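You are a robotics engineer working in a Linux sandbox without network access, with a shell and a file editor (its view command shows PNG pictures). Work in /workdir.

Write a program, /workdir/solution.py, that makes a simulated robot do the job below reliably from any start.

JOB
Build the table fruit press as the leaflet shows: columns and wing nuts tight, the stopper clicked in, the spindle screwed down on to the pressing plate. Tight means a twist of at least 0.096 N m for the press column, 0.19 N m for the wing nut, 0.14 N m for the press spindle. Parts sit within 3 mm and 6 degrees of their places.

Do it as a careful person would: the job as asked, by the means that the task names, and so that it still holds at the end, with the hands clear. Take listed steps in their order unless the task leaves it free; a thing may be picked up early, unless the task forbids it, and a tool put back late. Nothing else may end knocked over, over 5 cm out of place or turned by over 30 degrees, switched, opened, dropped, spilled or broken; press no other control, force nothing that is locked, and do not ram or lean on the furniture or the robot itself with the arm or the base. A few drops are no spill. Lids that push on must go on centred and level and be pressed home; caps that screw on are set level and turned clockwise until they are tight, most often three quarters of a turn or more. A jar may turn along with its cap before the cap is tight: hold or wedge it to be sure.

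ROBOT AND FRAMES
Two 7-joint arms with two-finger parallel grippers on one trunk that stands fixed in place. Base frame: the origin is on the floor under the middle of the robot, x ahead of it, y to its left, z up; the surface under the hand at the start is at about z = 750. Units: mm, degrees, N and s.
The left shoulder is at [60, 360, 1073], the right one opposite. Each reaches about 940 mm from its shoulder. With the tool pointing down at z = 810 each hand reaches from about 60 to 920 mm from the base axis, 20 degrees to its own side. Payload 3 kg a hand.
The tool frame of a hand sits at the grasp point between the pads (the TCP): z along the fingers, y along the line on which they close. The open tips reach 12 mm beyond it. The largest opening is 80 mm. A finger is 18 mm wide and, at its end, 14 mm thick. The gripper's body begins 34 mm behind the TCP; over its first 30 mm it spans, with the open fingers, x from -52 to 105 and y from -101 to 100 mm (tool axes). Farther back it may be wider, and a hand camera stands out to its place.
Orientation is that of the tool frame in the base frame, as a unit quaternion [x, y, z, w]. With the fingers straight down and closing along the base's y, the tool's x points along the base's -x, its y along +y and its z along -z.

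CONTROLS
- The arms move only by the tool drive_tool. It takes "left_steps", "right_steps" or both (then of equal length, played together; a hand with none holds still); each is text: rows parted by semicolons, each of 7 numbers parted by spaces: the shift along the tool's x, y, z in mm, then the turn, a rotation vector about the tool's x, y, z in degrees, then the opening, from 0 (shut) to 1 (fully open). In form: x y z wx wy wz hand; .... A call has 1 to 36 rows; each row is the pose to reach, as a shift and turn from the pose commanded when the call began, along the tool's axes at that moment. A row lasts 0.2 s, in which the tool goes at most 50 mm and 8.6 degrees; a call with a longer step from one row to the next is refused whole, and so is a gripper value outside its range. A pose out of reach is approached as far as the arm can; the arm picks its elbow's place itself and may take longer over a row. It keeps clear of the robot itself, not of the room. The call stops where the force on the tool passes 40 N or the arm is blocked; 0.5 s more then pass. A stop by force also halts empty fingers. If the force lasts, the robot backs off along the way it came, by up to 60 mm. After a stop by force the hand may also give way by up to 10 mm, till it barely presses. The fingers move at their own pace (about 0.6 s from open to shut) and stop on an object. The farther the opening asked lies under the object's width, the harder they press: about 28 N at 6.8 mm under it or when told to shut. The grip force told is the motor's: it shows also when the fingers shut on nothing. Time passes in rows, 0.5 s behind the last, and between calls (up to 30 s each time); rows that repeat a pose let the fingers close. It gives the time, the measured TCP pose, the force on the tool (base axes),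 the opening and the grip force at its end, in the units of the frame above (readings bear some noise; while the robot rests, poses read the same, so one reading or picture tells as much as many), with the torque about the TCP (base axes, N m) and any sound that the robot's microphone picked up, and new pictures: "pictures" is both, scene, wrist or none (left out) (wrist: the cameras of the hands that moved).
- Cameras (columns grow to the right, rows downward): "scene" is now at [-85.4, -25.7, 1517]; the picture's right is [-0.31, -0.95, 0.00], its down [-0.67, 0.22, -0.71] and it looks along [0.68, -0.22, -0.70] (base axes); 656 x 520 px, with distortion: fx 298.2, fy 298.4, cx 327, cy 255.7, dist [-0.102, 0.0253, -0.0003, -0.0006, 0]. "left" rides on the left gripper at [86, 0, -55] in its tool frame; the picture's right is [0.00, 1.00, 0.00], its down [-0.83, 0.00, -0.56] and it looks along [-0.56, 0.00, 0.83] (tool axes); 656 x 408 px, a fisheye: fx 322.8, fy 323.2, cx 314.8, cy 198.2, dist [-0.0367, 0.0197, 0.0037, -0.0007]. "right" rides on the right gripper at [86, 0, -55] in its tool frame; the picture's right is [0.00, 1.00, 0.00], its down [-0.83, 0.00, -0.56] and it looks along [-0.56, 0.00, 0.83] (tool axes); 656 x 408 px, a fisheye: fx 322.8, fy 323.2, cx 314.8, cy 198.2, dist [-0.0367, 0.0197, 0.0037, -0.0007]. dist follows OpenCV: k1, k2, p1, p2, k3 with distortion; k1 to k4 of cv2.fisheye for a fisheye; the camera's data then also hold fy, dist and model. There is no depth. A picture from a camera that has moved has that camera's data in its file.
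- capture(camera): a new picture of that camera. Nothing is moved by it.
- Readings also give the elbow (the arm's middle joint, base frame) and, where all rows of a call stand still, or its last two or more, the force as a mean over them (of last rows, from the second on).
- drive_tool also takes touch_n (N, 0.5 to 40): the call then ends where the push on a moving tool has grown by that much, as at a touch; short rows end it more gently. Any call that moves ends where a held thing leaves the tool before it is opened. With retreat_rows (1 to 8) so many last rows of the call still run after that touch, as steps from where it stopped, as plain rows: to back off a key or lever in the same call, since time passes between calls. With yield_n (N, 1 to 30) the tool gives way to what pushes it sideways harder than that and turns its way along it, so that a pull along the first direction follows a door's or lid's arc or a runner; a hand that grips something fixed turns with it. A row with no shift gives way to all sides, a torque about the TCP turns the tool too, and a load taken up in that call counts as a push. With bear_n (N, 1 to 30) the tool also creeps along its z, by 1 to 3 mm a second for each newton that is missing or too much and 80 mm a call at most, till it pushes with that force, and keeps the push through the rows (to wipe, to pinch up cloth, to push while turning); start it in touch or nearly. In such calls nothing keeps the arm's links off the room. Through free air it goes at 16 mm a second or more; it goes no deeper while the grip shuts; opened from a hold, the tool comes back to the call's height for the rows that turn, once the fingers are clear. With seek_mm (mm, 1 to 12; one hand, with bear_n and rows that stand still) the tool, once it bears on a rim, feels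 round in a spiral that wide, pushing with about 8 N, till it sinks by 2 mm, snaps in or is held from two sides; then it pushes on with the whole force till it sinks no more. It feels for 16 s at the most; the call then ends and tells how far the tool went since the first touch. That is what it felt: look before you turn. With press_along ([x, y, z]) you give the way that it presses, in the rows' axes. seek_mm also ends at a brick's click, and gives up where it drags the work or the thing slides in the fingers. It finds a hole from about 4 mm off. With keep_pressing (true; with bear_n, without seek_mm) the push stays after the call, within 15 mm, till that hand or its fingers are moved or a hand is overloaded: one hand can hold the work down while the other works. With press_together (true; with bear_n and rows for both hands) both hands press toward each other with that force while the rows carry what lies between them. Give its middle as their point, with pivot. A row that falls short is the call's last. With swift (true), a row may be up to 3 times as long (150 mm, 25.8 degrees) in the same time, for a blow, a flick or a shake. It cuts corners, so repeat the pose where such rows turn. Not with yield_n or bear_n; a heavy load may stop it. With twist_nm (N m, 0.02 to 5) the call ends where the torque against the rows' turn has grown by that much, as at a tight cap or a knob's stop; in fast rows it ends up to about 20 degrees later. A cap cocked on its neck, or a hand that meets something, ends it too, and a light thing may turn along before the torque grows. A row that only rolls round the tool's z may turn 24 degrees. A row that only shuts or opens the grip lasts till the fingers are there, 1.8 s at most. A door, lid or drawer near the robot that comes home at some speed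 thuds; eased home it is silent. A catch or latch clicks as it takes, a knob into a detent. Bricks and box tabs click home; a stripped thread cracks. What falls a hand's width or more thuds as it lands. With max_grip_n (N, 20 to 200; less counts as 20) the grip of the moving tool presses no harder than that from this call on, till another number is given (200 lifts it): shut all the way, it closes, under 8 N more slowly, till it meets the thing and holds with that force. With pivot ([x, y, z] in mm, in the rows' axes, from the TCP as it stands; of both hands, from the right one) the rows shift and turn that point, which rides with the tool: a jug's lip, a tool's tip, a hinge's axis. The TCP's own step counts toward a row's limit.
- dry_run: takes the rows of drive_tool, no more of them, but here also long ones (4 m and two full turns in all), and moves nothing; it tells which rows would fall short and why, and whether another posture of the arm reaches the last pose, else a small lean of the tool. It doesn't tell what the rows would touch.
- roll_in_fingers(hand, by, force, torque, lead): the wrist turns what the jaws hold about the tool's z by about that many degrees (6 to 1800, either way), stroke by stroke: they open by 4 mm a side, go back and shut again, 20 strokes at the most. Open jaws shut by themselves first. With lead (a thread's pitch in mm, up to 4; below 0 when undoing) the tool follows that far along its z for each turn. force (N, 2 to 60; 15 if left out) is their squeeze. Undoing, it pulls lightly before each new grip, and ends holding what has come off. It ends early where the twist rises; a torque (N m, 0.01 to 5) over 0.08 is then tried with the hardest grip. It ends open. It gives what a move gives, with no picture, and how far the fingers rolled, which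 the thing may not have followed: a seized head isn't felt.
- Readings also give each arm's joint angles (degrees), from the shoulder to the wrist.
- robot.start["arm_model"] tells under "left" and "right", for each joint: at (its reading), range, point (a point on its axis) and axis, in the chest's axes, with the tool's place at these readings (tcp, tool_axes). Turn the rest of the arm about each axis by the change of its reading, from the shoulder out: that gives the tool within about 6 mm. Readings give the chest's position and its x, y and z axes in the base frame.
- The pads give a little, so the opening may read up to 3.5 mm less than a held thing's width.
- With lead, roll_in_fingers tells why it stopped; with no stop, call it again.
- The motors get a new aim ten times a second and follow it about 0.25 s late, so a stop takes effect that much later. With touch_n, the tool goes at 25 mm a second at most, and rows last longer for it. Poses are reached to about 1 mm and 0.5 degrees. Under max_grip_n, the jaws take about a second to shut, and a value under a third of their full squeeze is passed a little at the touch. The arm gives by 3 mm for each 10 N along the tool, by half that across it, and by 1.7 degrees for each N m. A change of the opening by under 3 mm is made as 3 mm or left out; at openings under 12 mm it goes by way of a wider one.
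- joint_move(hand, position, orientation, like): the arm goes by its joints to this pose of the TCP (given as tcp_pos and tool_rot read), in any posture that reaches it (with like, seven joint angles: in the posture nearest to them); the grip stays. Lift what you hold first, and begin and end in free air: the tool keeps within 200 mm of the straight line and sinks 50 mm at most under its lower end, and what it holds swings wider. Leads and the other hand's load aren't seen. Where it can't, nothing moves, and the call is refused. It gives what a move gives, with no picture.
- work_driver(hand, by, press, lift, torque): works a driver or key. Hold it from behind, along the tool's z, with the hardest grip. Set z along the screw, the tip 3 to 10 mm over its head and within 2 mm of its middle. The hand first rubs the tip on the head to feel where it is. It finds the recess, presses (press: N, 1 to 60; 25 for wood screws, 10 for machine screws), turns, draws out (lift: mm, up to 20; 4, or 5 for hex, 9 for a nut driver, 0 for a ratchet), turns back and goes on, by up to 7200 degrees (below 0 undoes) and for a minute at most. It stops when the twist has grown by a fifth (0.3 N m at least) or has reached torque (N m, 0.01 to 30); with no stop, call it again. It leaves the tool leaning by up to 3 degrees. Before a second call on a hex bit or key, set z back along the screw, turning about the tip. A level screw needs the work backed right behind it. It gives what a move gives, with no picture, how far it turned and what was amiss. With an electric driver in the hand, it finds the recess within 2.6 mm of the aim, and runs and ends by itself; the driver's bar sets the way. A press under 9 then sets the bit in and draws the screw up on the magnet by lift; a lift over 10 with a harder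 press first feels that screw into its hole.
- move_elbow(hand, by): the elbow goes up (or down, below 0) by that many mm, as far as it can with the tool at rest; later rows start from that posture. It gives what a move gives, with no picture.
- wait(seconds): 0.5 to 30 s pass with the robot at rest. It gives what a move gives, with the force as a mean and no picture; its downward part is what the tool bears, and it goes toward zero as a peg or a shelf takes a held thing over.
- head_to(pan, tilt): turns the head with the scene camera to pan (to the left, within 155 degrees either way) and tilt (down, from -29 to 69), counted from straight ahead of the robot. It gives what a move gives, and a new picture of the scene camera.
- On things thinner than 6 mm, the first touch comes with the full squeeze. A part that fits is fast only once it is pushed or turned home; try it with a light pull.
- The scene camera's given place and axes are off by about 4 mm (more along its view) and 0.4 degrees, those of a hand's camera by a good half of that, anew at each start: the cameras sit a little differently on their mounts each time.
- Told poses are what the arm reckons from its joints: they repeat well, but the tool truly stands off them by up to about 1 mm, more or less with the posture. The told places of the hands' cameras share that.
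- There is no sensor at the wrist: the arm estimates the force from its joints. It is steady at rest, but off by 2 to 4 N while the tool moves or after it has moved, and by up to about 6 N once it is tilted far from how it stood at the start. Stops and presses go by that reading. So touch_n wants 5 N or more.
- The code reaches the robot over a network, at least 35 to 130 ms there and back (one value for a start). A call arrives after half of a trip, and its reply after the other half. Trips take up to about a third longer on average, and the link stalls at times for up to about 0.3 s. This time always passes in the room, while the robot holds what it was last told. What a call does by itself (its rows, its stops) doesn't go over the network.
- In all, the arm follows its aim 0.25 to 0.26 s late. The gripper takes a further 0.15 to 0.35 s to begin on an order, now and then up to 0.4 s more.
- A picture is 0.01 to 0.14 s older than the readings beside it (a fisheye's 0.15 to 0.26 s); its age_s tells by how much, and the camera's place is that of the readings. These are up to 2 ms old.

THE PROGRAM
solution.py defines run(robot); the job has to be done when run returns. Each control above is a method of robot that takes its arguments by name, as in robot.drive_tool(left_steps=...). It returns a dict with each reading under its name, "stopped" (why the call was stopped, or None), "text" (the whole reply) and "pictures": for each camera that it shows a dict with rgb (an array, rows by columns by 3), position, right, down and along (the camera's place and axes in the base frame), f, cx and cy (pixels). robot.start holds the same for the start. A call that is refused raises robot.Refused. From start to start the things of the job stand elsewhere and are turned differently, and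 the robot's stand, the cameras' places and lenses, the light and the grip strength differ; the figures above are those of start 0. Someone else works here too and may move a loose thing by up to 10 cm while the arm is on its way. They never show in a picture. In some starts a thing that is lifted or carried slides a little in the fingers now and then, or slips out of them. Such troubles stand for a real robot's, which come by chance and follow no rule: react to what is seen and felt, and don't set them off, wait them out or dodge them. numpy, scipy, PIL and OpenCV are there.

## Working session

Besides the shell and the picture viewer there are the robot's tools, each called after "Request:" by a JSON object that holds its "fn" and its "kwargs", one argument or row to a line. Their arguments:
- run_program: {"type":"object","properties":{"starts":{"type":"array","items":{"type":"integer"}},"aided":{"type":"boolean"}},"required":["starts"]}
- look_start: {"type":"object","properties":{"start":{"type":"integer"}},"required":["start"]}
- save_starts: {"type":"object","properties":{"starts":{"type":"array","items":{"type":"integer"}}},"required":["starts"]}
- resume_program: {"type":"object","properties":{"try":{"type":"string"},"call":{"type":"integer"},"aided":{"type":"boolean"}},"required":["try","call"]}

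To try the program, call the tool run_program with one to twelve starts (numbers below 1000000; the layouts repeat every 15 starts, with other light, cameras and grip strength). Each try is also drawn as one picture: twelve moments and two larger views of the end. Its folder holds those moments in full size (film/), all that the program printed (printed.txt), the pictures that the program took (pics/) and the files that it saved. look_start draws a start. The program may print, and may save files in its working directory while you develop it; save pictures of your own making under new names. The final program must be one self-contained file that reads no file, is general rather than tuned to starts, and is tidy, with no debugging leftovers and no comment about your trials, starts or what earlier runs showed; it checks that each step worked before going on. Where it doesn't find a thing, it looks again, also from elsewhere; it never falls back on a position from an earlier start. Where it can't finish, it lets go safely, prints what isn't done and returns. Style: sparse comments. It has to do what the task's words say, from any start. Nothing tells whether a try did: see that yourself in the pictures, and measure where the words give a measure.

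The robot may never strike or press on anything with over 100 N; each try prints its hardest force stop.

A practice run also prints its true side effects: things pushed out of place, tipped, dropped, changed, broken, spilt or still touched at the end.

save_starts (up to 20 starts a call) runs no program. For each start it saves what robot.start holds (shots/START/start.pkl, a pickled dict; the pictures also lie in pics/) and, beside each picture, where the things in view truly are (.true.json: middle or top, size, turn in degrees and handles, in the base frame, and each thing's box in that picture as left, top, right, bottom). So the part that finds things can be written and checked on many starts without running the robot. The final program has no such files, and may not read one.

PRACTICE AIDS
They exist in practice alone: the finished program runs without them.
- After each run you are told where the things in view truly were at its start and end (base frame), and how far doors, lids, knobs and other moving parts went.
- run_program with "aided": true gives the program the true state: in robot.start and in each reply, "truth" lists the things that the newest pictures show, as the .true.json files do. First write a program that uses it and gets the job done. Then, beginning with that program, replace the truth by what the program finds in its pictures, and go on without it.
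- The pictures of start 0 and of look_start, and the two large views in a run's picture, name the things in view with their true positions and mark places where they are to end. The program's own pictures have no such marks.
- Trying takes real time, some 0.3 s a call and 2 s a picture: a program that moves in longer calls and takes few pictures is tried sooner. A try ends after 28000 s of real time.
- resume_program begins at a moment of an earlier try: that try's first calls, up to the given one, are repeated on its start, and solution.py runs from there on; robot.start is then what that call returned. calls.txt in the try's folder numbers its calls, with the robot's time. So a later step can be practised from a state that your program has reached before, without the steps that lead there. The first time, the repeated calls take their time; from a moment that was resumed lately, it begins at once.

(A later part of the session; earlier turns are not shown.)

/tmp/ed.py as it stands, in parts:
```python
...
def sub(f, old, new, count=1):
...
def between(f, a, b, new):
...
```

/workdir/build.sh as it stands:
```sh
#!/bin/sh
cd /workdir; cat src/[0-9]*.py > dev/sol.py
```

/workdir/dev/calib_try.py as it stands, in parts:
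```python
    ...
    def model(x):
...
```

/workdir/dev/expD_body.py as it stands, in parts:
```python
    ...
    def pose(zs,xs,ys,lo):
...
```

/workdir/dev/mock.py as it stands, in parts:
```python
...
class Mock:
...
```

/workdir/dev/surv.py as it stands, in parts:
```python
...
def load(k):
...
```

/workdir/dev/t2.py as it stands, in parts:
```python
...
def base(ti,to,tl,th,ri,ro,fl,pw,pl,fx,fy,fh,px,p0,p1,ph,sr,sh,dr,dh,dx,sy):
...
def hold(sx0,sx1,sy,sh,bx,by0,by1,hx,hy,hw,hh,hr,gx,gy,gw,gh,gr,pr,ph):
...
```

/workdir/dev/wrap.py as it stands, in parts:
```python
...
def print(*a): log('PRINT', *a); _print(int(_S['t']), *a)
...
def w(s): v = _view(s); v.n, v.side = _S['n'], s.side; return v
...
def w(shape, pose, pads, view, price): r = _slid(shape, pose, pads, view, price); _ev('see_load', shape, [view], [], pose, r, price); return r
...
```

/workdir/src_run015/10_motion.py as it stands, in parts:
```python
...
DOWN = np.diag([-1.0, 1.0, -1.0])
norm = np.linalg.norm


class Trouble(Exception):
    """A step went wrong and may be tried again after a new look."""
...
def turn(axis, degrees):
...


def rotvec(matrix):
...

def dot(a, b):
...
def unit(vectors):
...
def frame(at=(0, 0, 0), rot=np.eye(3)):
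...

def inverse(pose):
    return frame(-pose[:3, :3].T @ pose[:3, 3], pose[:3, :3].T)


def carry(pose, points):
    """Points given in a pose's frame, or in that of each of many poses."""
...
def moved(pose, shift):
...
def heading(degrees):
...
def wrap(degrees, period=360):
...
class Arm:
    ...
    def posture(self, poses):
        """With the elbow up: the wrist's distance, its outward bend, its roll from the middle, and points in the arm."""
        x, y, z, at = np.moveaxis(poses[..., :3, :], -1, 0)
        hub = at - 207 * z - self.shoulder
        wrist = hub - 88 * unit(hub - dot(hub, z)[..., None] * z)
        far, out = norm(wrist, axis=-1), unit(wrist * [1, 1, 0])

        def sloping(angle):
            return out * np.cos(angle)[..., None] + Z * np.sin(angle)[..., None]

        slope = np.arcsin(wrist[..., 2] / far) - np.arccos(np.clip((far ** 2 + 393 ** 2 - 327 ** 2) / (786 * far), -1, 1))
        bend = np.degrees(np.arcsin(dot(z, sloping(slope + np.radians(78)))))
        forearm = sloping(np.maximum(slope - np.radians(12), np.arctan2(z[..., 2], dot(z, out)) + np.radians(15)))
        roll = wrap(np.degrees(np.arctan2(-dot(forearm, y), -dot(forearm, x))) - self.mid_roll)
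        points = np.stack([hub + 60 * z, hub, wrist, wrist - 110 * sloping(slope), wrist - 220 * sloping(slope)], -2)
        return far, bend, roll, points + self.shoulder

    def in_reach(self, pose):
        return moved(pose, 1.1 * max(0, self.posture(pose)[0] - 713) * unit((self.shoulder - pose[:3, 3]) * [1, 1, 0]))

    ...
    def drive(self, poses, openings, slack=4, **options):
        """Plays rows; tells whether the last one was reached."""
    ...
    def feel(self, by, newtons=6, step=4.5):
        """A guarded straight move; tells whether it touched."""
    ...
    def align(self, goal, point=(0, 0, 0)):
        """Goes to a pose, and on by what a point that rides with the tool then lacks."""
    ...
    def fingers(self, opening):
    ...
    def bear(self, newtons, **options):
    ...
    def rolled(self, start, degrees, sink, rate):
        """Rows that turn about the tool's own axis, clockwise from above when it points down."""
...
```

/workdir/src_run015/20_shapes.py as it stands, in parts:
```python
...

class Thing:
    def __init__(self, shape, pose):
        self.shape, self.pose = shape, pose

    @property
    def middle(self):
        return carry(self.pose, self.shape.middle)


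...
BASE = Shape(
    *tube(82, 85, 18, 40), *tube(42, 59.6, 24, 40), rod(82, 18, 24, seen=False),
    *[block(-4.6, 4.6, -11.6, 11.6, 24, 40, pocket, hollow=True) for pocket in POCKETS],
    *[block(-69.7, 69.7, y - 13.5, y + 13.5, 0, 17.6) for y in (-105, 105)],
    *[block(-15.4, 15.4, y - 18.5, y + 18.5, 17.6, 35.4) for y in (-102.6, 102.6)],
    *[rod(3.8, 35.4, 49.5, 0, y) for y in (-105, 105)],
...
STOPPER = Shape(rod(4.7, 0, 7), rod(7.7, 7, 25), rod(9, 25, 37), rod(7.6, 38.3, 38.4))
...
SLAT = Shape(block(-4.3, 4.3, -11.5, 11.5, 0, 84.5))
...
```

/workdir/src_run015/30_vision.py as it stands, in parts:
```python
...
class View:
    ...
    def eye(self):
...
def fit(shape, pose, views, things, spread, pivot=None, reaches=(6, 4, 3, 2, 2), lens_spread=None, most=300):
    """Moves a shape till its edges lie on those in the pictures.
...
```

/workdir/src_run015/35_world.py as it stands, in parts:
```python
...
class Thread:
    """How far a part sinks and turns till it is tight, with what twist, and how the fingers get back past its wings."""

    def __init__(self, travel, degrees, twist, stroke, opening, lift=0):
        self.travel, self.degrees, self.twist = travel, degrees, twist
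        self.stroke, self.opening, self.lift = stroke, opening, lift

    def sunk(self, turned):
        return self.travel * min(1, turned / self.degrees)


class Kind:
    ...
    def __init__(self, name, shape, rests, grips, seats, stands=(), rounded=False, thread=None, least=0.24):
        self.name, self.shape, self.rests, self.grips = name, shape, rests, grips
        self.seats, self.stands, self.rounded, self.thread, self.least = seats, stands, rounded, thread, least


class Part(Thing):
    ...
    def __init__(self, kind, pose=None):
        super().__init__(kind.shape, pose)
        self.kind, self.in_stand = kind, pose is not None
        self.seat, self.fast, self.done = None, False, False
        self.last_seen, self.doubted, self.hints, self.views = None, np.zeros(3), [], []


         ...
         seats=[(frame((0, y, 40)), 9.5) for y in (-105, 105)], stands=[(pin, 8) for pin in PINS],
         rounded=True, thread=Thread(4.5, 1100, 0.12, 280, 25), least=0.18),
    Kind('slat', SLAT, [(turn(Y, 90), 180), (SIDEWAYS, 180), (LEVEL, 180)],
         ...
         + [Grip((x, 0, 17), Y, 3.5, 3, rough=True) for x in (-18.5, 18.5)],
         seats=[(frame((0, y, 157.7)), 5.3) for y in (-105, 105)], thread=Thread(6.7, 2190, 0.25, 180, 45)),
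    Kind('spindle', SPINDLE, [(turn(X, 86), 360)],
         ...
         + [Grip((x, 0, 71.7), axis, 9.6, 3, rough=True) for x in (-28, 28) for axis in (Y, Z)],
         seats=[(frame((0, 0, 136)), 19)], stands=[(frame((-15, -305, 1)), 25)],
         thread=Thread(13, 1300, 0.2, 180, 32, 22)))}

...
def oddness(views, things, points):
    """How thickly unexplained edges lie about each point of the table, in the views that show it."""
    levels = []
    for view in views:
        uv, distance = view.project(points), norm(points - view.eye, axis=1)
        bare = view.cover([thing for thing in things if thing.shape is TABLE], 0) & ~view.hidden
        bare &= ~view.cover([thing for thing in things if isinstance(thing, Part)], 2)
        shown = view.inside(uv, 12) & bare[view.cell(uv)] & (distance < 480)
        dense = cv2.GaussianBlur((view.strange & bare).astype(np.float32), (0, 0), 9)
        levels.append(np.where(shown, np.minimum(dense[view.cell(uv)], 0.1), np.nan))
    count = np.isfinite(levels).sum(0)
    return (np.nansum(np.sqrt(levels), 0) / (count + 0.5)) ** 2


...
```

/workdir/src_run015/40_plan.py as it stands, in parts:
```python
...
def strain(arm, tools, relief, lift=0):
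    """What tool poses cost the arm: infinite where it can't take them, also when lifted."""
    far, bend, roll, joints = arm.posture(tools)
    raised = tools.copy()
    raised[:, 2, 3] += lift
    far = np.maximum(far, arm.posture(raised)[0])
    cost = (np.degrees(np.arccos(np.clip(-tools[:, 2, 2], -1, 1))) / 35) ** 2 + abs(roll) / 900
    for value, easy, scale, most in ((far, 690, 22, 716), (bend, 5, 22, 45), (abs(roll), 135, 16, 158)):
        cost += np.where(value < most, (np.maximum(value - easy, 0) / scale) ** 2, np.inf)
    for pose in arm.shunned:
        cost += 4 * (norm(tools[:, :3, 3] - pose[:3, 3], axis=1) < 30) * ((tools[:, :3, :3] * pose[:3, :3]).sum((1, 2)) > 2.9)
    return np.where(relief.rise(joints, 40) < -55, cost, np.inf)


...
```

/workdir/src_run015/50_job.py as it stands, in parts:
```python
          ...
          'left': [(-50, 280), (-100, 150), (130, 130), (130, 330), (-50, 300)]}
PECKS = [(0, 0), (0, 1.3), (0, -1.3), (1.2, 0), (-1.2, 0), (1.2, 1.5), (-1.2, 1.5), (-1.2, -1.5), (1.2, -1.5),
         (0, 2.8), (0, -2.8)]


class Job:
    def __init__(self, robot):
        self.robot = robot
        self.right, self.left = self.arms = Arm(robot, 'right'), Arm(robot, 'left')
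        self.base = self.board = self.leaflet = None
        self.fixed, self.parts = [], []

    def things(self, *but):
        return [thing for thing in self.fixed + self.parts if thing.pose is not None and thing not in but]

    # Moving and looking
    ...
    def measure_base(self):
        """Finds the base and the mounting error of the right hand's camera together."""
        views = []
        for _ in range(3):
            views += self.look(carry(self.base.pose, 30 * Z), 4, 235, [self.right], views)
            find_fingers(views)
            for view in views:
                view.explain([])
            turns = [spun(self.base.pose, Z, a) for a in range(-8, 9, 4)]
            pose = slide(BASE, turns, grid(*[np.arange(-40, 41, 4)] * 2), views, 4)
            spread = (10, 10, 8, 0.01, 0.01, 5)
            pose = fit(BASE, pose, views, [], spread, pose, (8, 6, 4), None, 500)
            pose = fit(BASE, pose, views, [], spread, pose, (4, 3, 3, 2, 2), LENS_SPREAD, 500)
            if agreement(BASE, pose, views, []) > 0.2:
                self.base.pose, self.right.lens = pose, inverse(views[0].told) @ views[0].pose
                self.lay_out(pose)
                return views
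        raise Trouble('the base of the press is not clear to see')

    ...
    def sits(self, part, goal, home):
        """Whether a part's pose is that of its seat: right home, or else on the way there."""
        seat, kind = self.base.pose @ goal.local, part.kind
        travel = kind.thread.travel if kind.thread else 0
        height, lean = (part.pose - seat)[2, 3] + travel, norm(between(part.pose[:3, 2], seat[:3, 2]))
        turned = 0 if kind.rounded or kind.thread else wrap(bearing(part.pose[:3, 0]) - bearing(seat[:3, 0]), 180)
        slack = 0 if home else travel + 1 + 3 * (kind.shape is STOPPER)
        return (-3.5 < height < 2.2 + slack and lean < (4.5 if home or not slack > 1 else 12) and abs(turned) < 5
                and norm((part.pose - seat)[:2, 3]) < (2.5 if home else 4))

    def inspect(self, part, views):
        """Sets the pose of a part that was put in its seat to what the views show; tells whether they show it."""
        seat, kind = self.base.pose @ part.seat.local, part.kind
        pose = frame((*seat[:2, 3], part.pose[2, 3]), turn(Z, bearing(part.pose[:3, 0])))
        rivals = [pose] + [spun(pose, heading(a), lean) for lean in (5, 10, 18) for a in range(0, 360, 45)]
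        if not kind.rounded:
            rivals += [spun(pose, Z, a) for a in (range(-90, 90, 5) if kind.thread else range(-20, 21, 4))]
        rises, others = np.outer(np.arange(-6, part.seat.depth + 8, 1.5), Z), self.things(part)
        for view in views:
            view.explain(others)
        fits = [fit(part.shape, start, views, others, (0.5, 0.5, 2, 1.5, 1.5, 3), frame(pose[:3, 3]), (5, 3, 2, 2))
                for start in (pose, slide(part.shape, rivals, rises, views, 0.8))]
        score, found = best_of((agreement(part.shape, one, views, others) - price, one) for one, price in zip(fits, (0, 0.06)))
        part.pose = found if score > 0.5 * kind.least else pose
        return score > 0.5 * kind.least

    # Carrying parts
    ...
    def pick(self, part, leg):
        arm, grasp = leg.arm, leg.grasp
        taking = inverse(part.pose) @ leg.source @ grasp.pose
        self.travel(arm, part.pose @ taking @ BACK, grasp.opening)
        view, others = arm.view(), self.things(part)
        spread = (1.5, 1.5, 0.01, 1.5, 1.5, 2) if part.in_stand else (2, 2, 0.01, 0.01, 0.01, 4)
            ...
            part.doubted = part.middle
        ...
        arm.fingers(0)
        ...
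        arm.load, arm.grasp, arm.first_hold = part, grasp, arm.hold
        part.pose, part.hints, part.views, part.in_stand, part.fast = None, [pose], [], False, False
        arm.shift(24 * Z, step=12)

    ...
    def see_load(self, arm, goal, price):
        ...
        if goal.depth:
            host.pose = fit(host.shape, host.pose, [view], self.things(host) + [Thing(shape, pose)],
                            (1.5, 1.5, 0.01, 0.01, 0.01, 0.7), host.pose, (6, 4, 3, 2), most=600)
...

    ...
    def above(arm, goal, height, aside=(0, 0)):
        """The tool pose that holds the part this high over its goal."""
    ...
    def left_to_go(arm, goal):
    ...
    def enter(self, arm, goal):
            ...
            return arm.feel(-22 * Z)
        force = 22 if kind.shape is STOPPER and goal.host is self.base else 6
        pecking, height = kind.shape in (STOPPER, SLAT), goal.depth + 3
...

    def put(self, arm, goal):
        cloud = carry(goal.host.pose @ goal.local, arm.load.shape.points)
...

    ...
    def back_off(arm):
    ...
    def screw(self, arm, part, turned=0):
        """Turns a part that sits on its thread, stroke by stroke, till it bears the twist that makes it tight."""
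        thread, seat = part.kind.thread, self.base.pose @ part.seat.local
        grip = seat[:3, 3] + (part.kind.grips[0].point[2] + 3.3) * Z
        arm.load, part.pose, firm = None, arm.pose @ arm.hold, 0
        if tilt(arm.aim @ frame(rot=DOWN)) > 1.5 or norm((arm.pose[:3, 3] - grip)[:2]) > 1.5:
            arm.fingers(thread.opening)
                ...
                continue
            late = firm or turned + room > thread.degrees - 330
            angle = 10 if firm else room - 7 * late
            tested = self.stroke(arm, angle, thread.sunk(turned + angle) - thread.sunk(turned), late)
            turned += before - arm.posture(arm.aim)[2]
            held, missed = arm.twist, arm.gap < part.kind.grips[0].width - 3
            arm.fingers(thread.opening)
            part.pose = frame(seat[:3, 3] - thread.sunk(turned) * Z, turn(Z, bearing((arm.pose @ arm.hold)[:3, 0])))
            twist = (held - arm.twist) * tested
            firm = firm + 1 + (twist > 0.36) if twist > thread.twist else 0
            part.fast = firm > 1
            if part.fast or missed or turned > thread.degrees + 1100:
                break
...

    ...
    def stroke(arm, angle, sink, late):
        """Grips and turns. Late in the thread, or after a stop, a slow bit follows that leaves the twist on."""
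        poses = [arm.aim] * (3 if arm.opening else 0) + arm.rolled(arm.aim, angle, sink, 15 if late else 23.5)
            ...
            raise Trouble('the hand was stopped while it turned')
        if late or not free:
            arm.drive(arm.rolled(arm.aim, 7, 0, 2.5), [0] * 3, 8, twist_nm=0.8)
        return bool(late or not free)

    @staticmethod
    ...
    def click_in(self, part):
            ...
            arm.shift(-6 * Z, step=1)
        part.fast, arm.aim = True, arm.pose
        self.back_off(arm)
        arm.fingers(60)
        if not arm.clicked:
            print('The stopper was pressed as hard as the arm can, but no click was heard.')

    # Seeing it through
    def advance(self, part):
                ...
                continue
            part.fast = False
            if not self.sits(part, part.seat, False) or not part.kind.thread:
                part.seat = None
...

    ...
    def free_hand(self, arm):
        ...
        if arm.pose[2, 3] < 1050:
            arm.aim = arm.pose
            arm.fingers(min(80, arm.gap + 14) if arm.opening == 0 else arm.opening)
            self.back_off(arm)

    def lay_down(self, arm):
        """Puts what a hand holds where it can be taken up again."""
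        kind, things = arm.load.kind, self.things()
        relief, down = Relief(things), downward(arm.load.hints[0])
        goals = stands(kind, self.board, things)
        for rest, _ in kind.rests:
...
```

```bash
cd /workdir; diff -rq src src_run015; cat dev/ed.py; cat mk.sh; sed -n 1,200p dev/mock.py | cut -c1-200
```

```text
import re
def sub(f, old, new, count=1):
    s=open(f).read(); assert s.count(old)>=1, (f, old[:60]); assert count==0 or s.count(old)==count, (f, s.count(old), old[:60])
    open(f,'w').write(s.replace(old,new))
def between(f, a, b, new):
    s=open(f).read(); i=s.index(a); j=s.index(b,i+1) if b else len(s)
    open(f,'w').write(s[:i]+new+s[j:])
M,S,V,W,P,J=['/workdir/src/%s.py'%n for n in ('10_motion','20_shapes','30_vision','35_world','40_plan','50_job')]
#!/bin/sh
# usage: mk.sh [script]  -> solution.py with the dev wrapper
cd /workdir; sh build.sh; cat dev/sol.py dev/wrap.py dev/lay.py $1 > solution.py; python3 -c "import solution"; rm -f log.txt
"""Kinematic stand-in for the robot with perfect sight: checks logic, row limits and collisions."""
from dl import *
import pickle, traceback, random
class Refused(Exception): pass
def depth(points,thing):
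    p=carry(inverse(thing.pose),points); s=thing.shape
    p=p[((p>s.points.min(0)-1)&(p<s.points.max(0)+1)).all(1)]
    if not len(p): return -9
    return -((s.planes[...,:3]@p.T+s.planes[...,3:]).max(1)).min()
def grounded(p,g):
    r=rested(p.kind,p.pose,g)
    if norm(rotvec(r[:3,:3]@p.pose[:3,:3].T))<6 and abs(r[2,3]-p.pose[2,3])<3: return r
    rise=g.rise(carry(p.pose,p.shape.points),-2); return moved(p.pose,rise*Z) if abs(rise)<2.5 else p.pose
class Mock:
    Refused=Refused
    def __init__(s,k,world=None,verbose=True,drops=0):
        s.start=pickle.load(open('/workdir/shots/%d/start.pkl'%k,'rb')); s.t=0; s.n=0; s.v=verbose; s.pics=0; s.drops=drops
        w=world or pickle.load(open('/workdir/dev/world%d.pkl'%k,'rb'))
        s.T=[Thing(sh,p) for sh,(n,p) in zip((BASE,BOARD,LABEL,TABLE,LEAFLET),w)]+[Part(KINDS[n],p) for n,p in w[5:]]
        for p in s.T[5:]: p.turned=0; p.pose=grounded(p,Relief(s.T[:5]))
        s.A={d:dict(pose=frame(s.start[d+'_tcp_pos'],Rotation.from_quat(s.start[d+'_tool_rot']).as_matrix()),gap=79.9,held=None) for d in('left','right')}
        s.model={d:Arm(s,d) for d in s.A}; s.hits={}
    def reply(s,stopped=None,**kw):
        r=dict(stopped=stopped,text='',time=s.t,**kw); s.n+=1
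        for d,a in s.A.items():
            r[d+'_tcp_pos']=a['pose'][:3,3]; r[d+'_tool_rot']=Rotation.from_matrix(a['pose'][:3,:3]).as_quat(); r[d+'_finger_gap']=a['gap']; r[d+'_joint angles']=[0]*7
            h=a['held']; r[d+'_ft_force']=[0,0,0]; r[d+'_ft_torque']=[0,0,.5 if h and h.kind.thread and h.turned>h.kind.thread.degrees else 0]
        return r
    def capture(s,camera):
        p=dict(s.start['pictures'][camera]); c=s.A[camera]['pose']@LENS; s.pics+=1
        p.update(position=c[:3,3],right=c[:3,0],down=c[:3,1],along=c[:3,2]); return dict(pictures={camera:p})
    def dry_run(s,**kw): return dict(text='every row is in reach')
    def joint_move(s,hand,position,**kw):
        s.t+=5; s.A[hand]['pose']=upright(position,0); print('   (joint move)'); return s.reply()
    def hole(s,p,pose):
        for host,hs in ((s.T[0],p.kind.seats),(s.T[1],p.kind.stands)):
            for l,d in hs:
                g=host.pose@l
                if norm((g-pose)[:2,3])<2 and tilt(pose)<8 and (pose-g)[2,3]<d+1: return g,host
        return None,None
    def drive_tool(s,swift=False,touch_n=None,bear_n=None,twist_nm=None,**kw):
        d='left' if 'left_steps' in kw else 'right'; a=s.A[d]; rows=[np.array(r.split(),float) for r in kw[d+'_steps'].split(';')]
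        assert 1<=len(rows)<=36
        s.t+=.6; p0=a['pose']; prev=np.zeros(7); stop=None; heard=None
        for r in rows:
            dr=rotvec(turn(prev[3:6],1).T@turn(r[3:6],1)); lim=25.8 if swift else 24 if norm(dr[:2])<1e-3 else 8.6
            if norm(r[:3]-prev[:3])>(150 if swift else 50) or norm(dr)>lim: raise Refused('row too long %s %s'%(r-prev,dr))
            prev=r
        if bear_n: s.t+=2; return s.reply(heard='snap' if bear_n>20 else None)
        for r in rows:
            s.t+=.2; goal=p0@nudge(r[:6]); start=a['pose']; rel=inverse(start)@goal; ch=np.r_[rel[:3,3],rotvec(rel[:3,:3])]
            o=r[6]*80; h=a['held']
            if h and o>a['gap']+1:
                g,host=s.hole(h,h.pose)
                if g is None:
                    rest=max((nearest_rest(h.kind,rs,downward(h.pose)) for rs,_ in h.kind.rests),key=lambda m:-m[2]@downward(h.pose))
                    rot=turn(between(h.pose[:3,:3]@-rest[2],-Z),1)@h.pose[:3,:3]; h.pose=frame(h.middle-rot@h.shape.middle,rot)
                    h.pose=moved(h.pose,Relief(s.T[:5]).rise(carry(h.pose,h.shape.points))*Z)
                elif not h.kind.thread or host is s.T[1]: h.pose=at_height(h.pose,g[2,3])
                a['held']=h=None
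            if o==0 and not h and a['gap']>1:
                line=carry(start,np.outer(np.arange(-40,40,.5),Y)[:,None]+np.array([[x,0,z] for x in np.linspace(-8,8,9) for z in np.linspace(-5,11,9)]))
                line=line[abs(np.arange(-40,40,.5))<a['gap']/2]
                for p in s.T[5:]:
                    if norm(p.middle-start[:3,3])<p.shape.radius+20:
                        ins=[i for i,l in enumerate(line) if depth(l,p)>0]
                        if ins: a['held']=h=p; a['hold']=inverse(start)@p.pose; a['gap']=(ins[-1]-ins[0]+1)*.5-.5
            if not h: a['gap']=o
            n=int(max(1,norm(ch[:3])/(.3 if touch_n else 12),norm(ch[3:])/6))
            for i in range(1,n+1):
                pose=start@nudge(ch*i/n)
                g,host=s.hole(h,h.pose) if h else (None,None)
                if h and h.kind.thread and host is s.T[0] and twist_nm:
                    th=h.kind.thread
                    if h.turned>th.degrees: stop='the torque grew'; break
                    h.turned+=ch[5]/n; h.pose=at_height(pose@a['hold'],g[2,3]-th.travel*h.turned/th.degrees)
                elif h:
                    new=pose@a['hold']
                    if touch_n and (new[2,3]<g[2,3] if g is not None else max(depth(carry(new,h.shape.points),t) for t in (s.T[1],s.T[3]))>.3): stop='touch on the row'; break
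                    h.pose=new
                elif touch_n and max(depth(carry(pose,tips(a['gap'])),t) for t in s.T)>.3: stop='touch on the row'; break
                a['pose']=pose
                if touch_n and i<n: continue
                far,bend,roll,_=s.model[d].posture(pose)
                if far>722 or bend>47 or abs(roll)>164: s.hit('reach',(int(far),int(bend),int(roll)),1)
                pts=carry(pose,np.r_[tips(a['gap']),BODY])
                for t in s.T:
                    if t is h or norm(t.middle-pose[:3,3])>t.shape.radius+220: continue
                    nm=t.kind.name if isinstance(t,Part) else 'fixed%d'%s.T.index(t)
                    s.hit('hand',nm,depth(pts,t))
                    if h and g is None: s.hit(h.kind.name,nm,depth(carry(h.pose,h.shape.points),t)-.5)
            if stop: break
            if h and swift and not twist_nm and s.drops and random.random()<s.drops:
                rot=turn(Z,random.uniform(0,360))@random.choice(h.kind.rests)[0]; h.pose=frame(h.middle-rot@h.shape.middle,rot)
                h.pose=moved(h.pose,Relief([t for t in s.T if t is not h]).rise(carry(h.pose,h.shape.points))*Z); a['held']=None; a['gap']=0
                print('   (dropped at',h.middle,')'); stop='the held thing left the tool'; break
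        return s.reply(stop)
    def hit(s,a,b,dp):
        if dp>.4 and s.hits.get((a,b),-9)<s.n-3: s.hits[a,b]=s.n; print('   HIT',a,b,'%.1f'%dp,'call',s.n,[f.name for f in traceback.extract_stack() if f.filename.endswith('sol.py')][-4:])
def patch(m):
    def true(shape,pose):
        p=min((t for t in m.T if t.shape is shape),key=lambda t:norm(t.middle-carry(pose,shape.middle))).pose.copy()
        if shape in (STOPPER,COLUMN,PLATE): p=spun(p,Z,bearing((inverse(p)@pose)[:3,0]))
        elif shape in (SLAT,HOOP,BAR,NUT,SPINDLE) and (inverse(p)@pose)[0,0]<0: p=spun(p,Z,180)
        return p
    def locate_(kind,views,things,near=None,reach=1000,hints=(),odd=False):
        c=[t for t in m.T[5:] if t.kind is kind and all(norm(t.middle-o.middle)>9 for o in things if o.shape is t.shape) and (near is None or norm(t.middle-near)<reach)]
        return (.5,min(c,key=lambda t:0 if near is None else norm(t.middle-near)).pose.copy()) if c else (0,None)
    sol.fit=lambda shape,pose,*a,**k:true(shape,pose); sol.slid=lambda shape,pose,*a:pose; sol.View.still_shows=lambda *a:True
    sol.slide=lambda shape,poses,*a:true(shape,poses[0]); sol.agreement=lambda *a:.5; sol.find_fingers=lambda v:0
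    sol.locate=locate_; sol.View.explain=lambda *a:0
_plan=Job.plan
def plan(s,part,**kw):
    t=time.time(); leg=_plan(s,part,**kw); m=vars(s.robot).get('r',s.robot)
    if leg and m.v:
        a,b=[leg.arm.split(p@leg.grasp.pose) for p in (leg.source,leg.goal.host.pose@leg.goal.local)]
        print('%4d %-7s %s c%.1f %s %s lean%2.0f yaw%4.0f -> %s%s lean%2.0f yaw%4.0f grip%s o%d %.1fs'%(m.t,part.kind.name,leg.arm.side[0],leg.cost,'R' if leg.grasp.rough else ' ',a[:3].astype(int),no
    elif not leg: qprint('NO LEG',part.kind.name,str(part.middle))
    return leg
Job.plan=plan
def setup(k,**kw):
    m=Mock(k,**kw); patch(m); j=Job(m); j.take_stock(); return m,j
_pr=print; _last=[None]
def qprint(*a):
    if a not in _last[-2:]: _pr(*a)
    _last.append(a)
sol.print=qprint
if __name__=='__main__':
    for k in map(int,sys.argv[1:]):
        m=Mock(k); patch(m); t=time.time(); print('== layout',k); sol.run(m); print('sim',int(m.t),'calls',m.n,'pics',m.pics,'cpu',int(time.time()-t),'MB',__import__('resource').getrusage(0).ru_maxrss
```

```bash
cd /workdir
cd dev; cat > /tmp/e1.py <<'E'
from ed import *
sub(M,'''def inverse(pose):
    return frame(-pose[:3, :3].T @ pose[:3, 3], pose[:3, :3].T)


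''','')
sub(M,'norm = np.linalg.norm\n','norm, inverse = np.linalg.norm, np.linalg.inv\n')
between(M,"        slope = np.arcsin(wrist[..., 2] / far)","    def in_reach(",'''        slope = np.arctan2(wrist[..., 2], dot(wrist, out))
        slope -= np.arccos(np.clip((far ** 2 + 393 ** 2 - 327 ** 2) / (786 * far), -1, 1))
        bend = np.degrees(np.arcsin(np.clip(dot(z, sloping(slope + np.radians(78))), -1, 1)))
        forearm = sloping(np.maximum(slope - np.radians(12), np.arctan2(z[..., 2], dot(z, out)) + np.radians(15)))
        roll = wrap(np.degrees(np.arctan2(-dot(forearm, y), -dot(forearm, x))) - self.mid_roll)
        left = unit(np.cross(forearm, z))
        wrist = hub - 88 * np.cross(z, left)
        points = [hub + 77 * z + 60 * y, hub + 77 * z - 60 * y, hub, wrist, wrist + 85 * left,
                  wrist - 110 * forearm + 60 * left, wrist - 110 * sloping(slope), wrist - 220 * sloping(slope)]
        return far, bend, roll, np.stack(points, -2) + self.shoulder

''')
sub(P,"pose[:3, 3], axis=1) < 30) *","pose[:3, 3], axis=1) < 45) *")
sub(S,"stands=[(frame((-15, -305, 1)), 25)]","stands=[(frame((-15, -305, 2)), 24)]")
sub(W,"    levels = []\n","    levels = [np.full(len(points), np.nan)]\n")
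sub(S,'''class Thing:
    def __init__(self, shape, pose):
        self.shape, self.pose = shape, pose
''','''class Thing:
    def __init__(self, shape, pose):
        self.shape = shape
        self.pose = self.first_pose = pose
''')
sub(J,'''            host.pose = fit(host.shape, host.pose, [view], self.things(host) + [Thing(shape, pose)],''',
'''            host.pose = fit(host.shape, host.first_pose, [view], self.things(host) + [Thing(shape, pose)],''')
sub(J,'''                self.base.pose, self.right.lens = pose, inverse(views[0].told) @ views[0].pose''',
'''                self.base, self.right.lens = Thing(BASE, pose), inverse(views[0].told) @ views[0].pose''')
E
python3 /tmp/e1.py; cd ..; sh build.sh; cd dev; cat dl.py; python3 - <<'E'
from dl import *
import pickle
from mock import Mock
m=Mock(7); a=m.model['right']
def P(at,L,Y,d):
    return frame(at,turn(np.cross(-Z,heading(d)),L)@turn(Z,Y)@DOWN)
for at,L,Y,d in (((809,-267.6,816),41,96,-85),((724,-368,811),27,1,0),((725,-402,796),32,90,-90),((747,-282,807),31,82,-98),((630,-210,900),0,0,0)):
    print(a.posture(P(at,L,Y,d))[3].round().astype(int).tolist())
E
```

```text
import sys; sys.path.insert(0,'/workdir/dev')
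from sol import *
import sol
import camlib, glob, json, time
from camlib import sheet
np.set_printoptions(suppress=True,precision=2,linewidth=200)
def V(f,corr=None,gap=79.9):
    if not f.startswith('/'): 
        r,n=f.split(':'); f=glob.glob('/workdir/runs/%s/pics/%s_*.png'%(r,n))[0]
    d=camlib.load(f)
    if corr is None: corr=nudge(np.array(camlib.CAL0['left' if 'left' in f else 'right']))
    v=View(d,corr,gap); v.f=f; return v
def draw(v,things,at=None,r=60,size=400,occl=True,gamma=.8,others=[]):
    if at is None: s=size/408; o=np.zeros(2); W,H=int(656*s),size
    else:
        rp=r*323/norm(at-v.eye); s=size/2/rp; o=v.project(np.array(at,float))-rp; W=H=size
    im=cv2.warpAffine(np.float32(v.rgb),np.float32([[s,0,-o[0]*s],[0,s,-o[1]*s]]),(W,H),flags=cv2.INTER_CUBIC)
    im=np.ascontiguousarray((255*np.clip(im/255,0,1)**gamma).astype(np.uint8))
    for t in things:
        b=v.blockers([x for x in things+others if x is not t],t.middle,t.shape.radius) if occl else None
        P,T,L=v.outline(t.shape,t.pose,b)
        for p,q in zip(v.project(P-T*.35),v.project(P+T*.35)):
            cv2.line(im,tuple(((p-o)*s*16).astype(int)),tuple(((q-o)*s*16).astype(int)),(0,255,255),1,cv2.LINE_AA,4)
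    return im
C0=frame((630,-210,762))
[[742, -189, 915], [861, -177, 913], [797, -132, 972], [726, -174, 1003], [676, -123, 955], [604, -165, 1031], [629, -204, 1044], [531, -235, 1086]]
[[664, -308, 926], [666, -428, 927], [630, -368, 995], [552, -365, 956], [554, -280, 957], [480, -304, 1038], [487, -364, 1044], [422, -363, 1133]]
[[665, -333, 906], [785, -333, 906], [725, -292, 972], [656, -338, 1000], [603, -282, 965], [553, -305, 1063], [573, -346, 1072], [490, -354, 1144]]
[[697, -207, 918], [816, -224, 918], [762, -176, 984], [689, -216, 1014], [642, -154, 981], [577, -194, 1065], [598, -241, 1070], [506, -266, 1126]]
[[630, -150, 1030], [630, -270, 1030], [630, -210, 1107], [545, -232, 1107], [523, -150, 1107], [459, -193, 1190], [460, -255, 1173], [374, -277, 1238]]Traceback (most recent call last):
  File "/tmp/e1.py", line 21, in <module>
    sub(S,"stands=[(frame((-15, -305, 1)), 25)]","stands=[(frame((-15, -305, 2)), 24)]")
    ~~~^^^^^^^^^^^^^^^^^^^^^^^^^^^^^^^^^^^^^^^^^^^^^^^^^^^^^^^^^^^^^^^^^^^^^^^^^^^^^^^^^
  File "/tmp/ed.py", line 3, in sub
    s=open(f).read(); assert s.count(old)>=1, (f, old[:60]); assert count==0 or s.count(old)==count, (f, s.count(old), old[:60])
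                             ^^^^^^^^^^^^^^^
AssertionError: ('/workdir/src/20_shapes.py', 'stands=[(frame((-15, -305, 1)), 25)]')
```

```bash
cd /workdir; grep -n "305" src/20_shapes.py; diff src/20_shapes.py src_run015/20_shapes.py; cat /tmp/ed.py | head -3; diff -rq src src_run015
```

```text
108:    block(-33.3, 3.3, -323.3, -286.7, 0, 26), rod(6.2, 0, 26, -15, -305, hollow=True),
import re
def sub(f, old, new, count=1):
    s=open(f).read(); assert s.count(old)>=1, (f, old[:60]); assert count==0 or s.count(old)==count, (f, s.count(old), old[:60])
Files src/10_motion.py and src_run015/10_motion.py differ
Files src/40_plan.py and src_run015/40_plan.py differ
```

```bash
cd /workdir; sed -n 100,200p src/20_shapes.py | cut -c1-160; wc -l src/*.py; grep -n "class Kind" src/*.py
```

```text
    *[block(-4.6, 4.6, -11.6, 11.6, 24, 40, pocket, hollow=True) for pocket in POCKETS],
    *[block(-69.7, 69.7, y - 13.5, y + 13.5, 0, 17.6) for y in (-105, 105)],
    *[block(-15.4, 15.4, y - 18.5, y + 18.5, 17.6, 35.4) for y in (-102.6, 102.6)],
    *[rod(3.8, 35.4, 49.5, 0, y) for y in (-105, 105)],
    rod(10, 23, 24.5, -71), rod(5.3, 24, 24.5, -71, hollow=True))
BOARD = Shape(
    block(-140, 190, -410, 410, -12, 0),
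    block(-102, -78, -202, -178, 0, 12.3), rod(5, 0, 12.3, -90, -190, hollow=True),
    block(-33.3, 3.3, -323.3, -286.7, 0, 26), rod(6.2, 0, 26, -15, -305, hollow=True),
    *[rod(3.5, 0, 8, x, y) for x, y in ((-90, -270), (-90, -340), (-15, -190), (50, -190))],
    *[block(135, 165, y - 5, y + 5, 0, 10) for y in (-50, 50)],
    *[block(x - 6, x + 6, y - 14.7, y + 14.7, 0, 8.7) for x in (-77, 77) for y in (-105, 105)],
    *[block(-49.5, 49.5, y - 6, y + 6, 0, 8.7) for y in (-127, 127)],
    block(-89.6, -10.4, 170, 390, 0, 17.5),
    *[block(-4.8, 4.8, -12, 12, 0, 13.5, slot, hollow=True) for slot in SLOTS])
LABEL = Shape(block(-133, -111, -55, 55, 0, 0.3))
TABLE = Shape(block(0, 825, -618, 618, -5, 0))
LEAFLET = Shape(block(0, 4, -210, 210, 3, 301, frame(rot=turn(Y, 29))))

STOPPER = Shape(rod(4.7, 0, 7), rod(7.7, 7, 25), rod(9, 25, 37), rod(7.6, 38.3, 38.4))
COLUMN = Shape(rod(8, 0, 97), rod(4, 97, 127))
SLAT = Shape(block(-4.3, 4.3, -11.5, 11.5, 0, 84.5))
HOOP = Shape(rod(58.2, 0, 18.8, hard=False), rod(46.4, 16, 18.8, hollow=True), *tube(46.4, 60, 0, 18.8)[2:],
             block(58.2, 77, -6.6, 6.6, 0, 19), block(-77, -58.2, -6.6, 6.6, 0, 19))
PLATE = Shape(rod(40.5, 0, 12), rod(14, 12, 98.5))
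BAR = Shape(block(-15, 15, -120, 120, 0, 18), rod(13, 18, 22), rod(6.5, 0, 22, hollow=True),
            *[rod(4.5, 0, 18, 0, y, hollow=True) for y in (-105, 105)])
NUT = Shape(rod(8.3, 0, 10.1), rod(4, 0, 10.1, hollow=True),
            *[prism(WING, -1.75, 1.75, frame(rot=turn(Z, a) @ SIDEWAYS)) for a in (0, 180)])
SPINDLE = Shape(lathe((0, -1), (2, -0.6), (3.7, 0.6), (4.6, 2.4), (4.85, 4), (4.85, 62.6)), rod(2.5, -1, 2, seen=False),
                rod(5.2, 2, 62.6, seen=False), rod(9.8, 62.6, 79), rod(4.85, -41.5, 41.5, rot=turn(Y, 90), z=71.7))

FINGER = Shape(block(-9, 9, 0, 14, -7, 12, seen=False),
               prism([(0, -7), (14, -7), (26, -25), (26, -34), (8, -34)][::-1], -10, 10,
                     frame(rot=np.array([Y, Z, X]).T), seen=False))
PAD = Shape(block(-8.7, 8.7, 0, 9.3, -6.3, 8.8), block(8.6, 8.7, 9.3, 14.2, -6, 9))
PAD.edges = PAD.edges[(PAD.edges[:, 1] > 2) & ((PAD.edges[:, 1] < 9) | (PAD.edges[:, 0] > 8.65) & (PAD.edges[:, 5] > 0.9))]
PALM = Shape(block(-22, 22, -102, 102, -100, -33, seen=False), block(-54, -22, -20, 20, -86, -43, seen=False))
CAMERA = Shape(block(70, 110, -17, 17, -84, -45, seen=False), block(22, 70, -15, 15, -100, -72, seen=False))
LENS = frame((86, 0, -55), np.array([[0, -0.8265, -0.563], [1, 0, 0], [0, -0.563, 0.8265]]))


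def fingers(gap):
    return [frame(gap / 2 * y, np.array([X, y, Z])) for y in (Y, -Y)]
  260 src/10_motion.py
  143 src/20_shapes.py
  339 src/30_vision.py
  253 src/35_world.py
  256 src/40_plan.py
  578 src/50_job.py
 1829 total
src/35_world.py:27:class Kind:
```

```bash
cd /workdir/dev; cat > /tmp/e1.py <<'E'
from ed import *
sub(W,"stands=[(frame((-15, -305, 1)), 25)]","stands=[(frame((-15, -305, 2)), 24)]")
sub(W,"    levels = []\n","    levels = [np.full(len(points), np.nan)]\n")
sub(S,'''class Thing:
    def __init__(self, shape, pose):
        self.shape, self.pose = shape, pose
''','''class Thing:
    def __init__(self, shape, pose):
        self.shape = shape
        self.pose = self.first_pose = pose
''')
sub(J,'''            host.pose = fit(host.shape, host.pose, [view], self.things(host) + [Thing(shape, pose)],''',
'''            host.pose = fit(host.shape, host.first_pose, [view], self.things(host) + [Thing(shape, pose)],''')
sub(J,'''                self.base.pose, self.right.lens = pose, inverse(views[0].told) @ views[0].pose''',
'''                self.base, self.right.lens = Thing(BASE, pose), inverse(views[0].told) @ views[0].pose''')
E
python3 /tmp/e1.py; cd ..; sh build.sh; cd dev; cat > t33.py <<'E'
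from dl import *
import pickle,re
from scipy.optimize import least_squares
st=pickle.load(open('/workdir/shots/7/start.pkl','rb')); md=st['arm_model']['right']; chest=np.array(st['chest position'])
def fk(q):
    T=np.eye(4); out=[]
    for p,a,q0,v in zip(md['point'],md['axis'],md['at'],q):
        out.append((carry(T,p)+chest,T[:3,:3]@np.array(a)))
        T=T@frame(p,turn(unit(np.array(a,float)),v-q0))@frame(np.negative(p))
    return out, moved(T@frame(md['tcp'],np.array(md['tool_axes']).T),chest)
def P(at,L,Y,d): return frame(at,turn(np.cross(-Z,heading(d)),L)@turn(Z,Y)@DOWN)
from mock import Mock
a=Mock(7).model['right']
for at,L,Yw,d,q357 in (((809,-267.6,816),41,96,-85,(-9,-34,-63)),((724,-368,811),27,1,0,(0,5,-6)),((725,-402,796),32,90,-90,(-33,-10,-74)),((747,-282,807),31,82,-98,(-4,-29,-51)),((895,-356,787),18,30,30,(10,0,-34))):
    goal=P(at,L,Yw,d)
    def res(q):
        o,T=fk(q); m=inverse(goal)@T; return np.r_[m[:3,3],3*rotvec(m[:3,:3]),(q[2]-q357[0])*3]
    q0=np.array(md['at'],float); q0[2::2]=q357
    q=least_squares(res,q0).x; o,T=fk(q)
    p5,a5=o[4]; p6,a6=o[5]; w=p6+a6*dot(p5-p6,a6)
    print(q.round(),'wrist',w.round(),'a6',a6.round(2),'a5',a5.round(2)); pts=a.posture(goal)[3]; print('     model wrist',pts[3].round(),'left',((pts[4]-pts[3])/85).round(2))
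E
python3 t33.py; grep -h "measure_base\|take_stock" ../runs/015_start{42,18,35}/log.txt | grep "BASE" | cut -c1-100 | sed -n '2p;4p;6p'
```

```text
[ 21.  65.  -9.  58. -34.  70. -64.] wrist [ 722. -169.  998.] a6 [-0.51  0.63 -0.59] a5 [ 0.83  0.17 -0.53]
     model wrist [ 726. -174. 1003.] left [-0.58  0.59 -0.56]
[  1.  38.   0. 118.  14.  -3. -14.] wrist [ 554. -348.  957.] a6 [0.2  0.97 0.1 ] a5 [ 0.42  0.01 -0.91]
     model wrist [ 552. -365.  956.] left [0.03 1.   0.02]
[ 31.  51. -33.  97. -10.  42. -75.] wrist [ 640. -312.  984.] a6 [-0.27  0.82 -0.51] a5 [ 0.64 -0.24 -0.73]
     model wrist [ 656. -338. 1000.] left [-0.62  0.67 -0.42]
[ 16.  52.  -4.  79. -29.  64. -53.] wrist [ 686. -212. 1012.] a6 [-0.51  0.76 -0.41] a5 [ 0.74  0.14 -0.66]
     model wrist [ 689. -216. 1014.] left [-0.56  0.73 -0.39]
[ -6.  72.  10.  50.   1.  43. -35.] wrist [ 755. -379.  962.] a6 [0.06 0.98 0.18] a5 [ 0.85  0.04 -0.52]
     model wrist [ 756. -371.  963.] left [0.15 0.97 0.2 ]
  14   14.2 EV2 fit:measure_base BASE 0.00 [631.1 -60.5 761.5] t0.0 y0 d[-0.1  0.1 -1.1] r[-0.  -0. 
  14   14.2 EV2 fit:measure_base BASE 0.00 [ 630.  -160.   761.7] t0.0 y-0 d[ 0.1 -0.  -1.3] r[ 0.  
  14   13.3 EV2 fit:measure_base BASE 0.00 [ 729.2 -158.4  761.6] t0.0 y0 d[-0.2 -0.  -1.4] r[0.  0.
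```

```bash
cd /workdir/dev; cat > /tmp/e1.py <<'E'
from ed import *
sub(M,"wrist, wrist + 85 * left,","wrist, wrist + 95 * left - 18 * Z,")
between(J,"PECKS = [","\n\nclass Job",'''PECKS = [(0, 0), (0, 1.3), (0, -1.3), (1.2, 0), (-1.2, 0), (1.2, 1.5), (-1.2, 1.5), (-1.2, -1.5), (1.2, -1.5),
         (0, 2.8), (0, -2.8)]
SPIRAL = [0.56 * np.sqrt(k) * heading(137.5 * k)[:2] for k in range(20)]
''')
between(J,"        force = 22 if kind.shape is STOPPER","    def put(",'''        pecks = {STOPPER: SPIRAL, SLAT: PECKS}.get(kind.shape)
        height, sill, rim = goal.depth + 3, min(0.6 * goal.depth, goal.depth - 3.5), 0
        for aside in pecks or PECKS[:1] * 2:
            arm.align(self.above(arm, goal, height, aside), arm.hold[:3, 3])
            touched = arm.feel(-(height + 6) * Z, step=3 if kind.shape is STOPPER else 4.5)
            if touched and not pecks and sill < self.left_to_go(arm, goal) < goal.depth + 6:
                rim = self.left_to_go(arm, goal)
                arm.bear(8, seek_mm=3)
            left = self.left_to_go(arm, goal)
            if left < -3 or left > goal.depth + 10:
                break
            if touched and left < sill + 2 * (left < rim - 3):
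                if kind.shape is STOPPER and goal.host is self.base:
                    arm.feel(-8 * Z, 20, 3)
                elif left > 1.5:
                    arm.feel(-(left + 4) * Z, 10)
                return True
            rim = max(rim, left)
            height = 2.5 + (max(left, goal.depth) if kind.shape is STOPPER else left)
        return False

''')
sub(J,'''        arm.load, part.pose, firm = None, arm.pose @ arm.hold, 0
''','''        arm.load, part.pose = None, arm.pose @ arm.hold
''')
sub(J,'''            late = firm or turned + room > thread.degrees - 330
            angle = 10 if firm else room - 7 * late
            tested = self.stroke(arm, angle, thread.sunk(turned + angle) - thread.sunk(turned), late)
''','''            late = part.proof > 0 or turned + room > thread.degrees - 330
            angle = 10 if part.proof and not part.kind.rounded else room - 7 * late
            twists = self.stroke(arm, angle, thread.sunk(turned + angle) - thread.sunk(turned), late)
''')
sub(J,'''            held, missed = arm.twist, arm.gap < part.kind.grips[0].width - 3
''','''            missed = arm.gap < part.kind.grips[0].width - 3
''')
sub(J,'''            twist = (held - arm.twist) * tested
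            firm = firm + 1 + (twist > 0.36) if twist > thread.twist else 0
            part.fast = firm > 1
''','''            if twists and not missed:
                part.proof = max(0, part.proof + np.mean(twists) - arm.twist - thread.twist)
            part.fast = part.proof > 0.2
''')
sub(J,'''        """Turns a part that sits on its thread, stroke by stroke, till it bears the twist that makes it tight."""''',
'''        """Turns a part that sits on its thread, stroke by stroke, till it is tight.

        The wrist reads twists roughly, so what they exceed a loose part's by is summed up as `proof`.
        """''')
sub(J,'''        """Grips and turns. Late in the thread, or after a stop, a slow bit follows that leaves the twist on."""''',
'''        """Grips and turns. Late in the thread, or after a stop, a slow bit follows, and the twists read are given."""''')
sub(J,'''        if late or not free:
            arm.drive(arm.rolled(arm.aim, 7, 0, 2.5), [0] * 3, 8, twist_nm=0.8)
        return bool(late or not free)
''','''        if free and not late:
            return []
        twists = [arm.twist] if free and angle > 40 else []
        arm.drive(arm.rolled(arm.aim, 7, 0, 2.5), [0] * 3, 8, twist_nm=0.8)
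        return twists + [arm.twist]
''')
sub(W,"thread=Thread(4.5, 1100, 0.12, 280, 25)","thread=Thread(4.5, 1100, 0.06, 280, 25)")
sub(W,"Thread(6.7, 2190, 0.25, 180, 45)","Thread(6.7, 2190, 0.2, 180, 45)")
sub(W,"Thread(13, 1300, 0.2, 180, 32, 22)","Thread(13, 1400, 0.16, 180, 32, 22)")
sub(W,'''    """How far a part sinks and turns till it is tight, with what twist, and how the fingers get back past its wings."""''',
'''    """How far a part sinks and turns till it is tight, the twist that it may read while loose, and the fingers' way back."""''')
sub(W,"        self.seat, self.fast, self.done = None, False, False\n","        self.seat, self.proof, self.fast, self.done = None, 0, False, False\n")
sub(J,"        part.pose, part.hints, part.views, part.in_stand, part.fast = None, [pose], [], False, False\n",
"        part.pose, part.hints, part.views = None, [pose], []\n        part.in_stand, part.fast, part.proof = False, False, 0\n")
sub(J,'''        part.fast, arm.aim = True, arm.pose
        self.back_off(arm)
        arm.fingers(60)
        if not arm.clicked:
            print('The stopper was pressed as hard as the arm can, but no click was heard.')
''','''        arm.aim = arm.pose
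        self.back_off(arm)
        arm.fingers(60)
        part.proof += 1
        part.fast = arm.clicked or part.proof > 2
        if not part.fast:
            part.seat = None
            raise Trouble('no click was heard')
''')
sub(J,'''            part.fast = False
            if not self.sits(part, part.seat, False) or''','''            part.fast, part.proof = False, 0
            if not self.sits(part, part.seat, False) or''')
sub(J,'''        part.pose = found if score > 0.5 * kind.least else pose
        return score > 0.5 * kind.least
''','''        seen = score > 0.5 * kind.least and (found - seat)[2, 3] > -3 - kind.travel
        part.pose = found if seen else pose
        return seen
''')
sub(J,'''        travel = kind.thread.travel if kind.thread else 0
        height, lean = (part.pose - seat)[2, 3] + travel, norm''','''        height, lean = (part.pose - seat)[2, 3] + kind.travel, norm''')
sub(J,"slack = 0 if home else travel + 1","slack = 0 if home else kind.travel + 1")
sub(W,'''        self.seats, self.stands, self.rounded, self.thread, self.least = seats, stands, rounded, thread, least
''','''        self.seats, self.stands, self.rounded, self.thread, self.least = seats, stands, rounded, thread, least
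        self.travel = thread.travel if thread else 0
''')
E
python3 /tmp/e1.py; grep -n "except" ../src/*.py
```

```text
../src/10_motion.py:193:        except self.robot.Refused:
../src/50_job.py:522:        except (Trouble, self.robot.Refused) as trouble:
../src/50_job.py:534:        except Dropped:
../src/50_job.py:537:        except (Trouble, self.robot.Refused):
../src/50_job.py:584:    except (Trouble, robot.Refused) as trouble:
../src/50_job.py:589:        except (Trouble, robot.Refused) as trouble:
```

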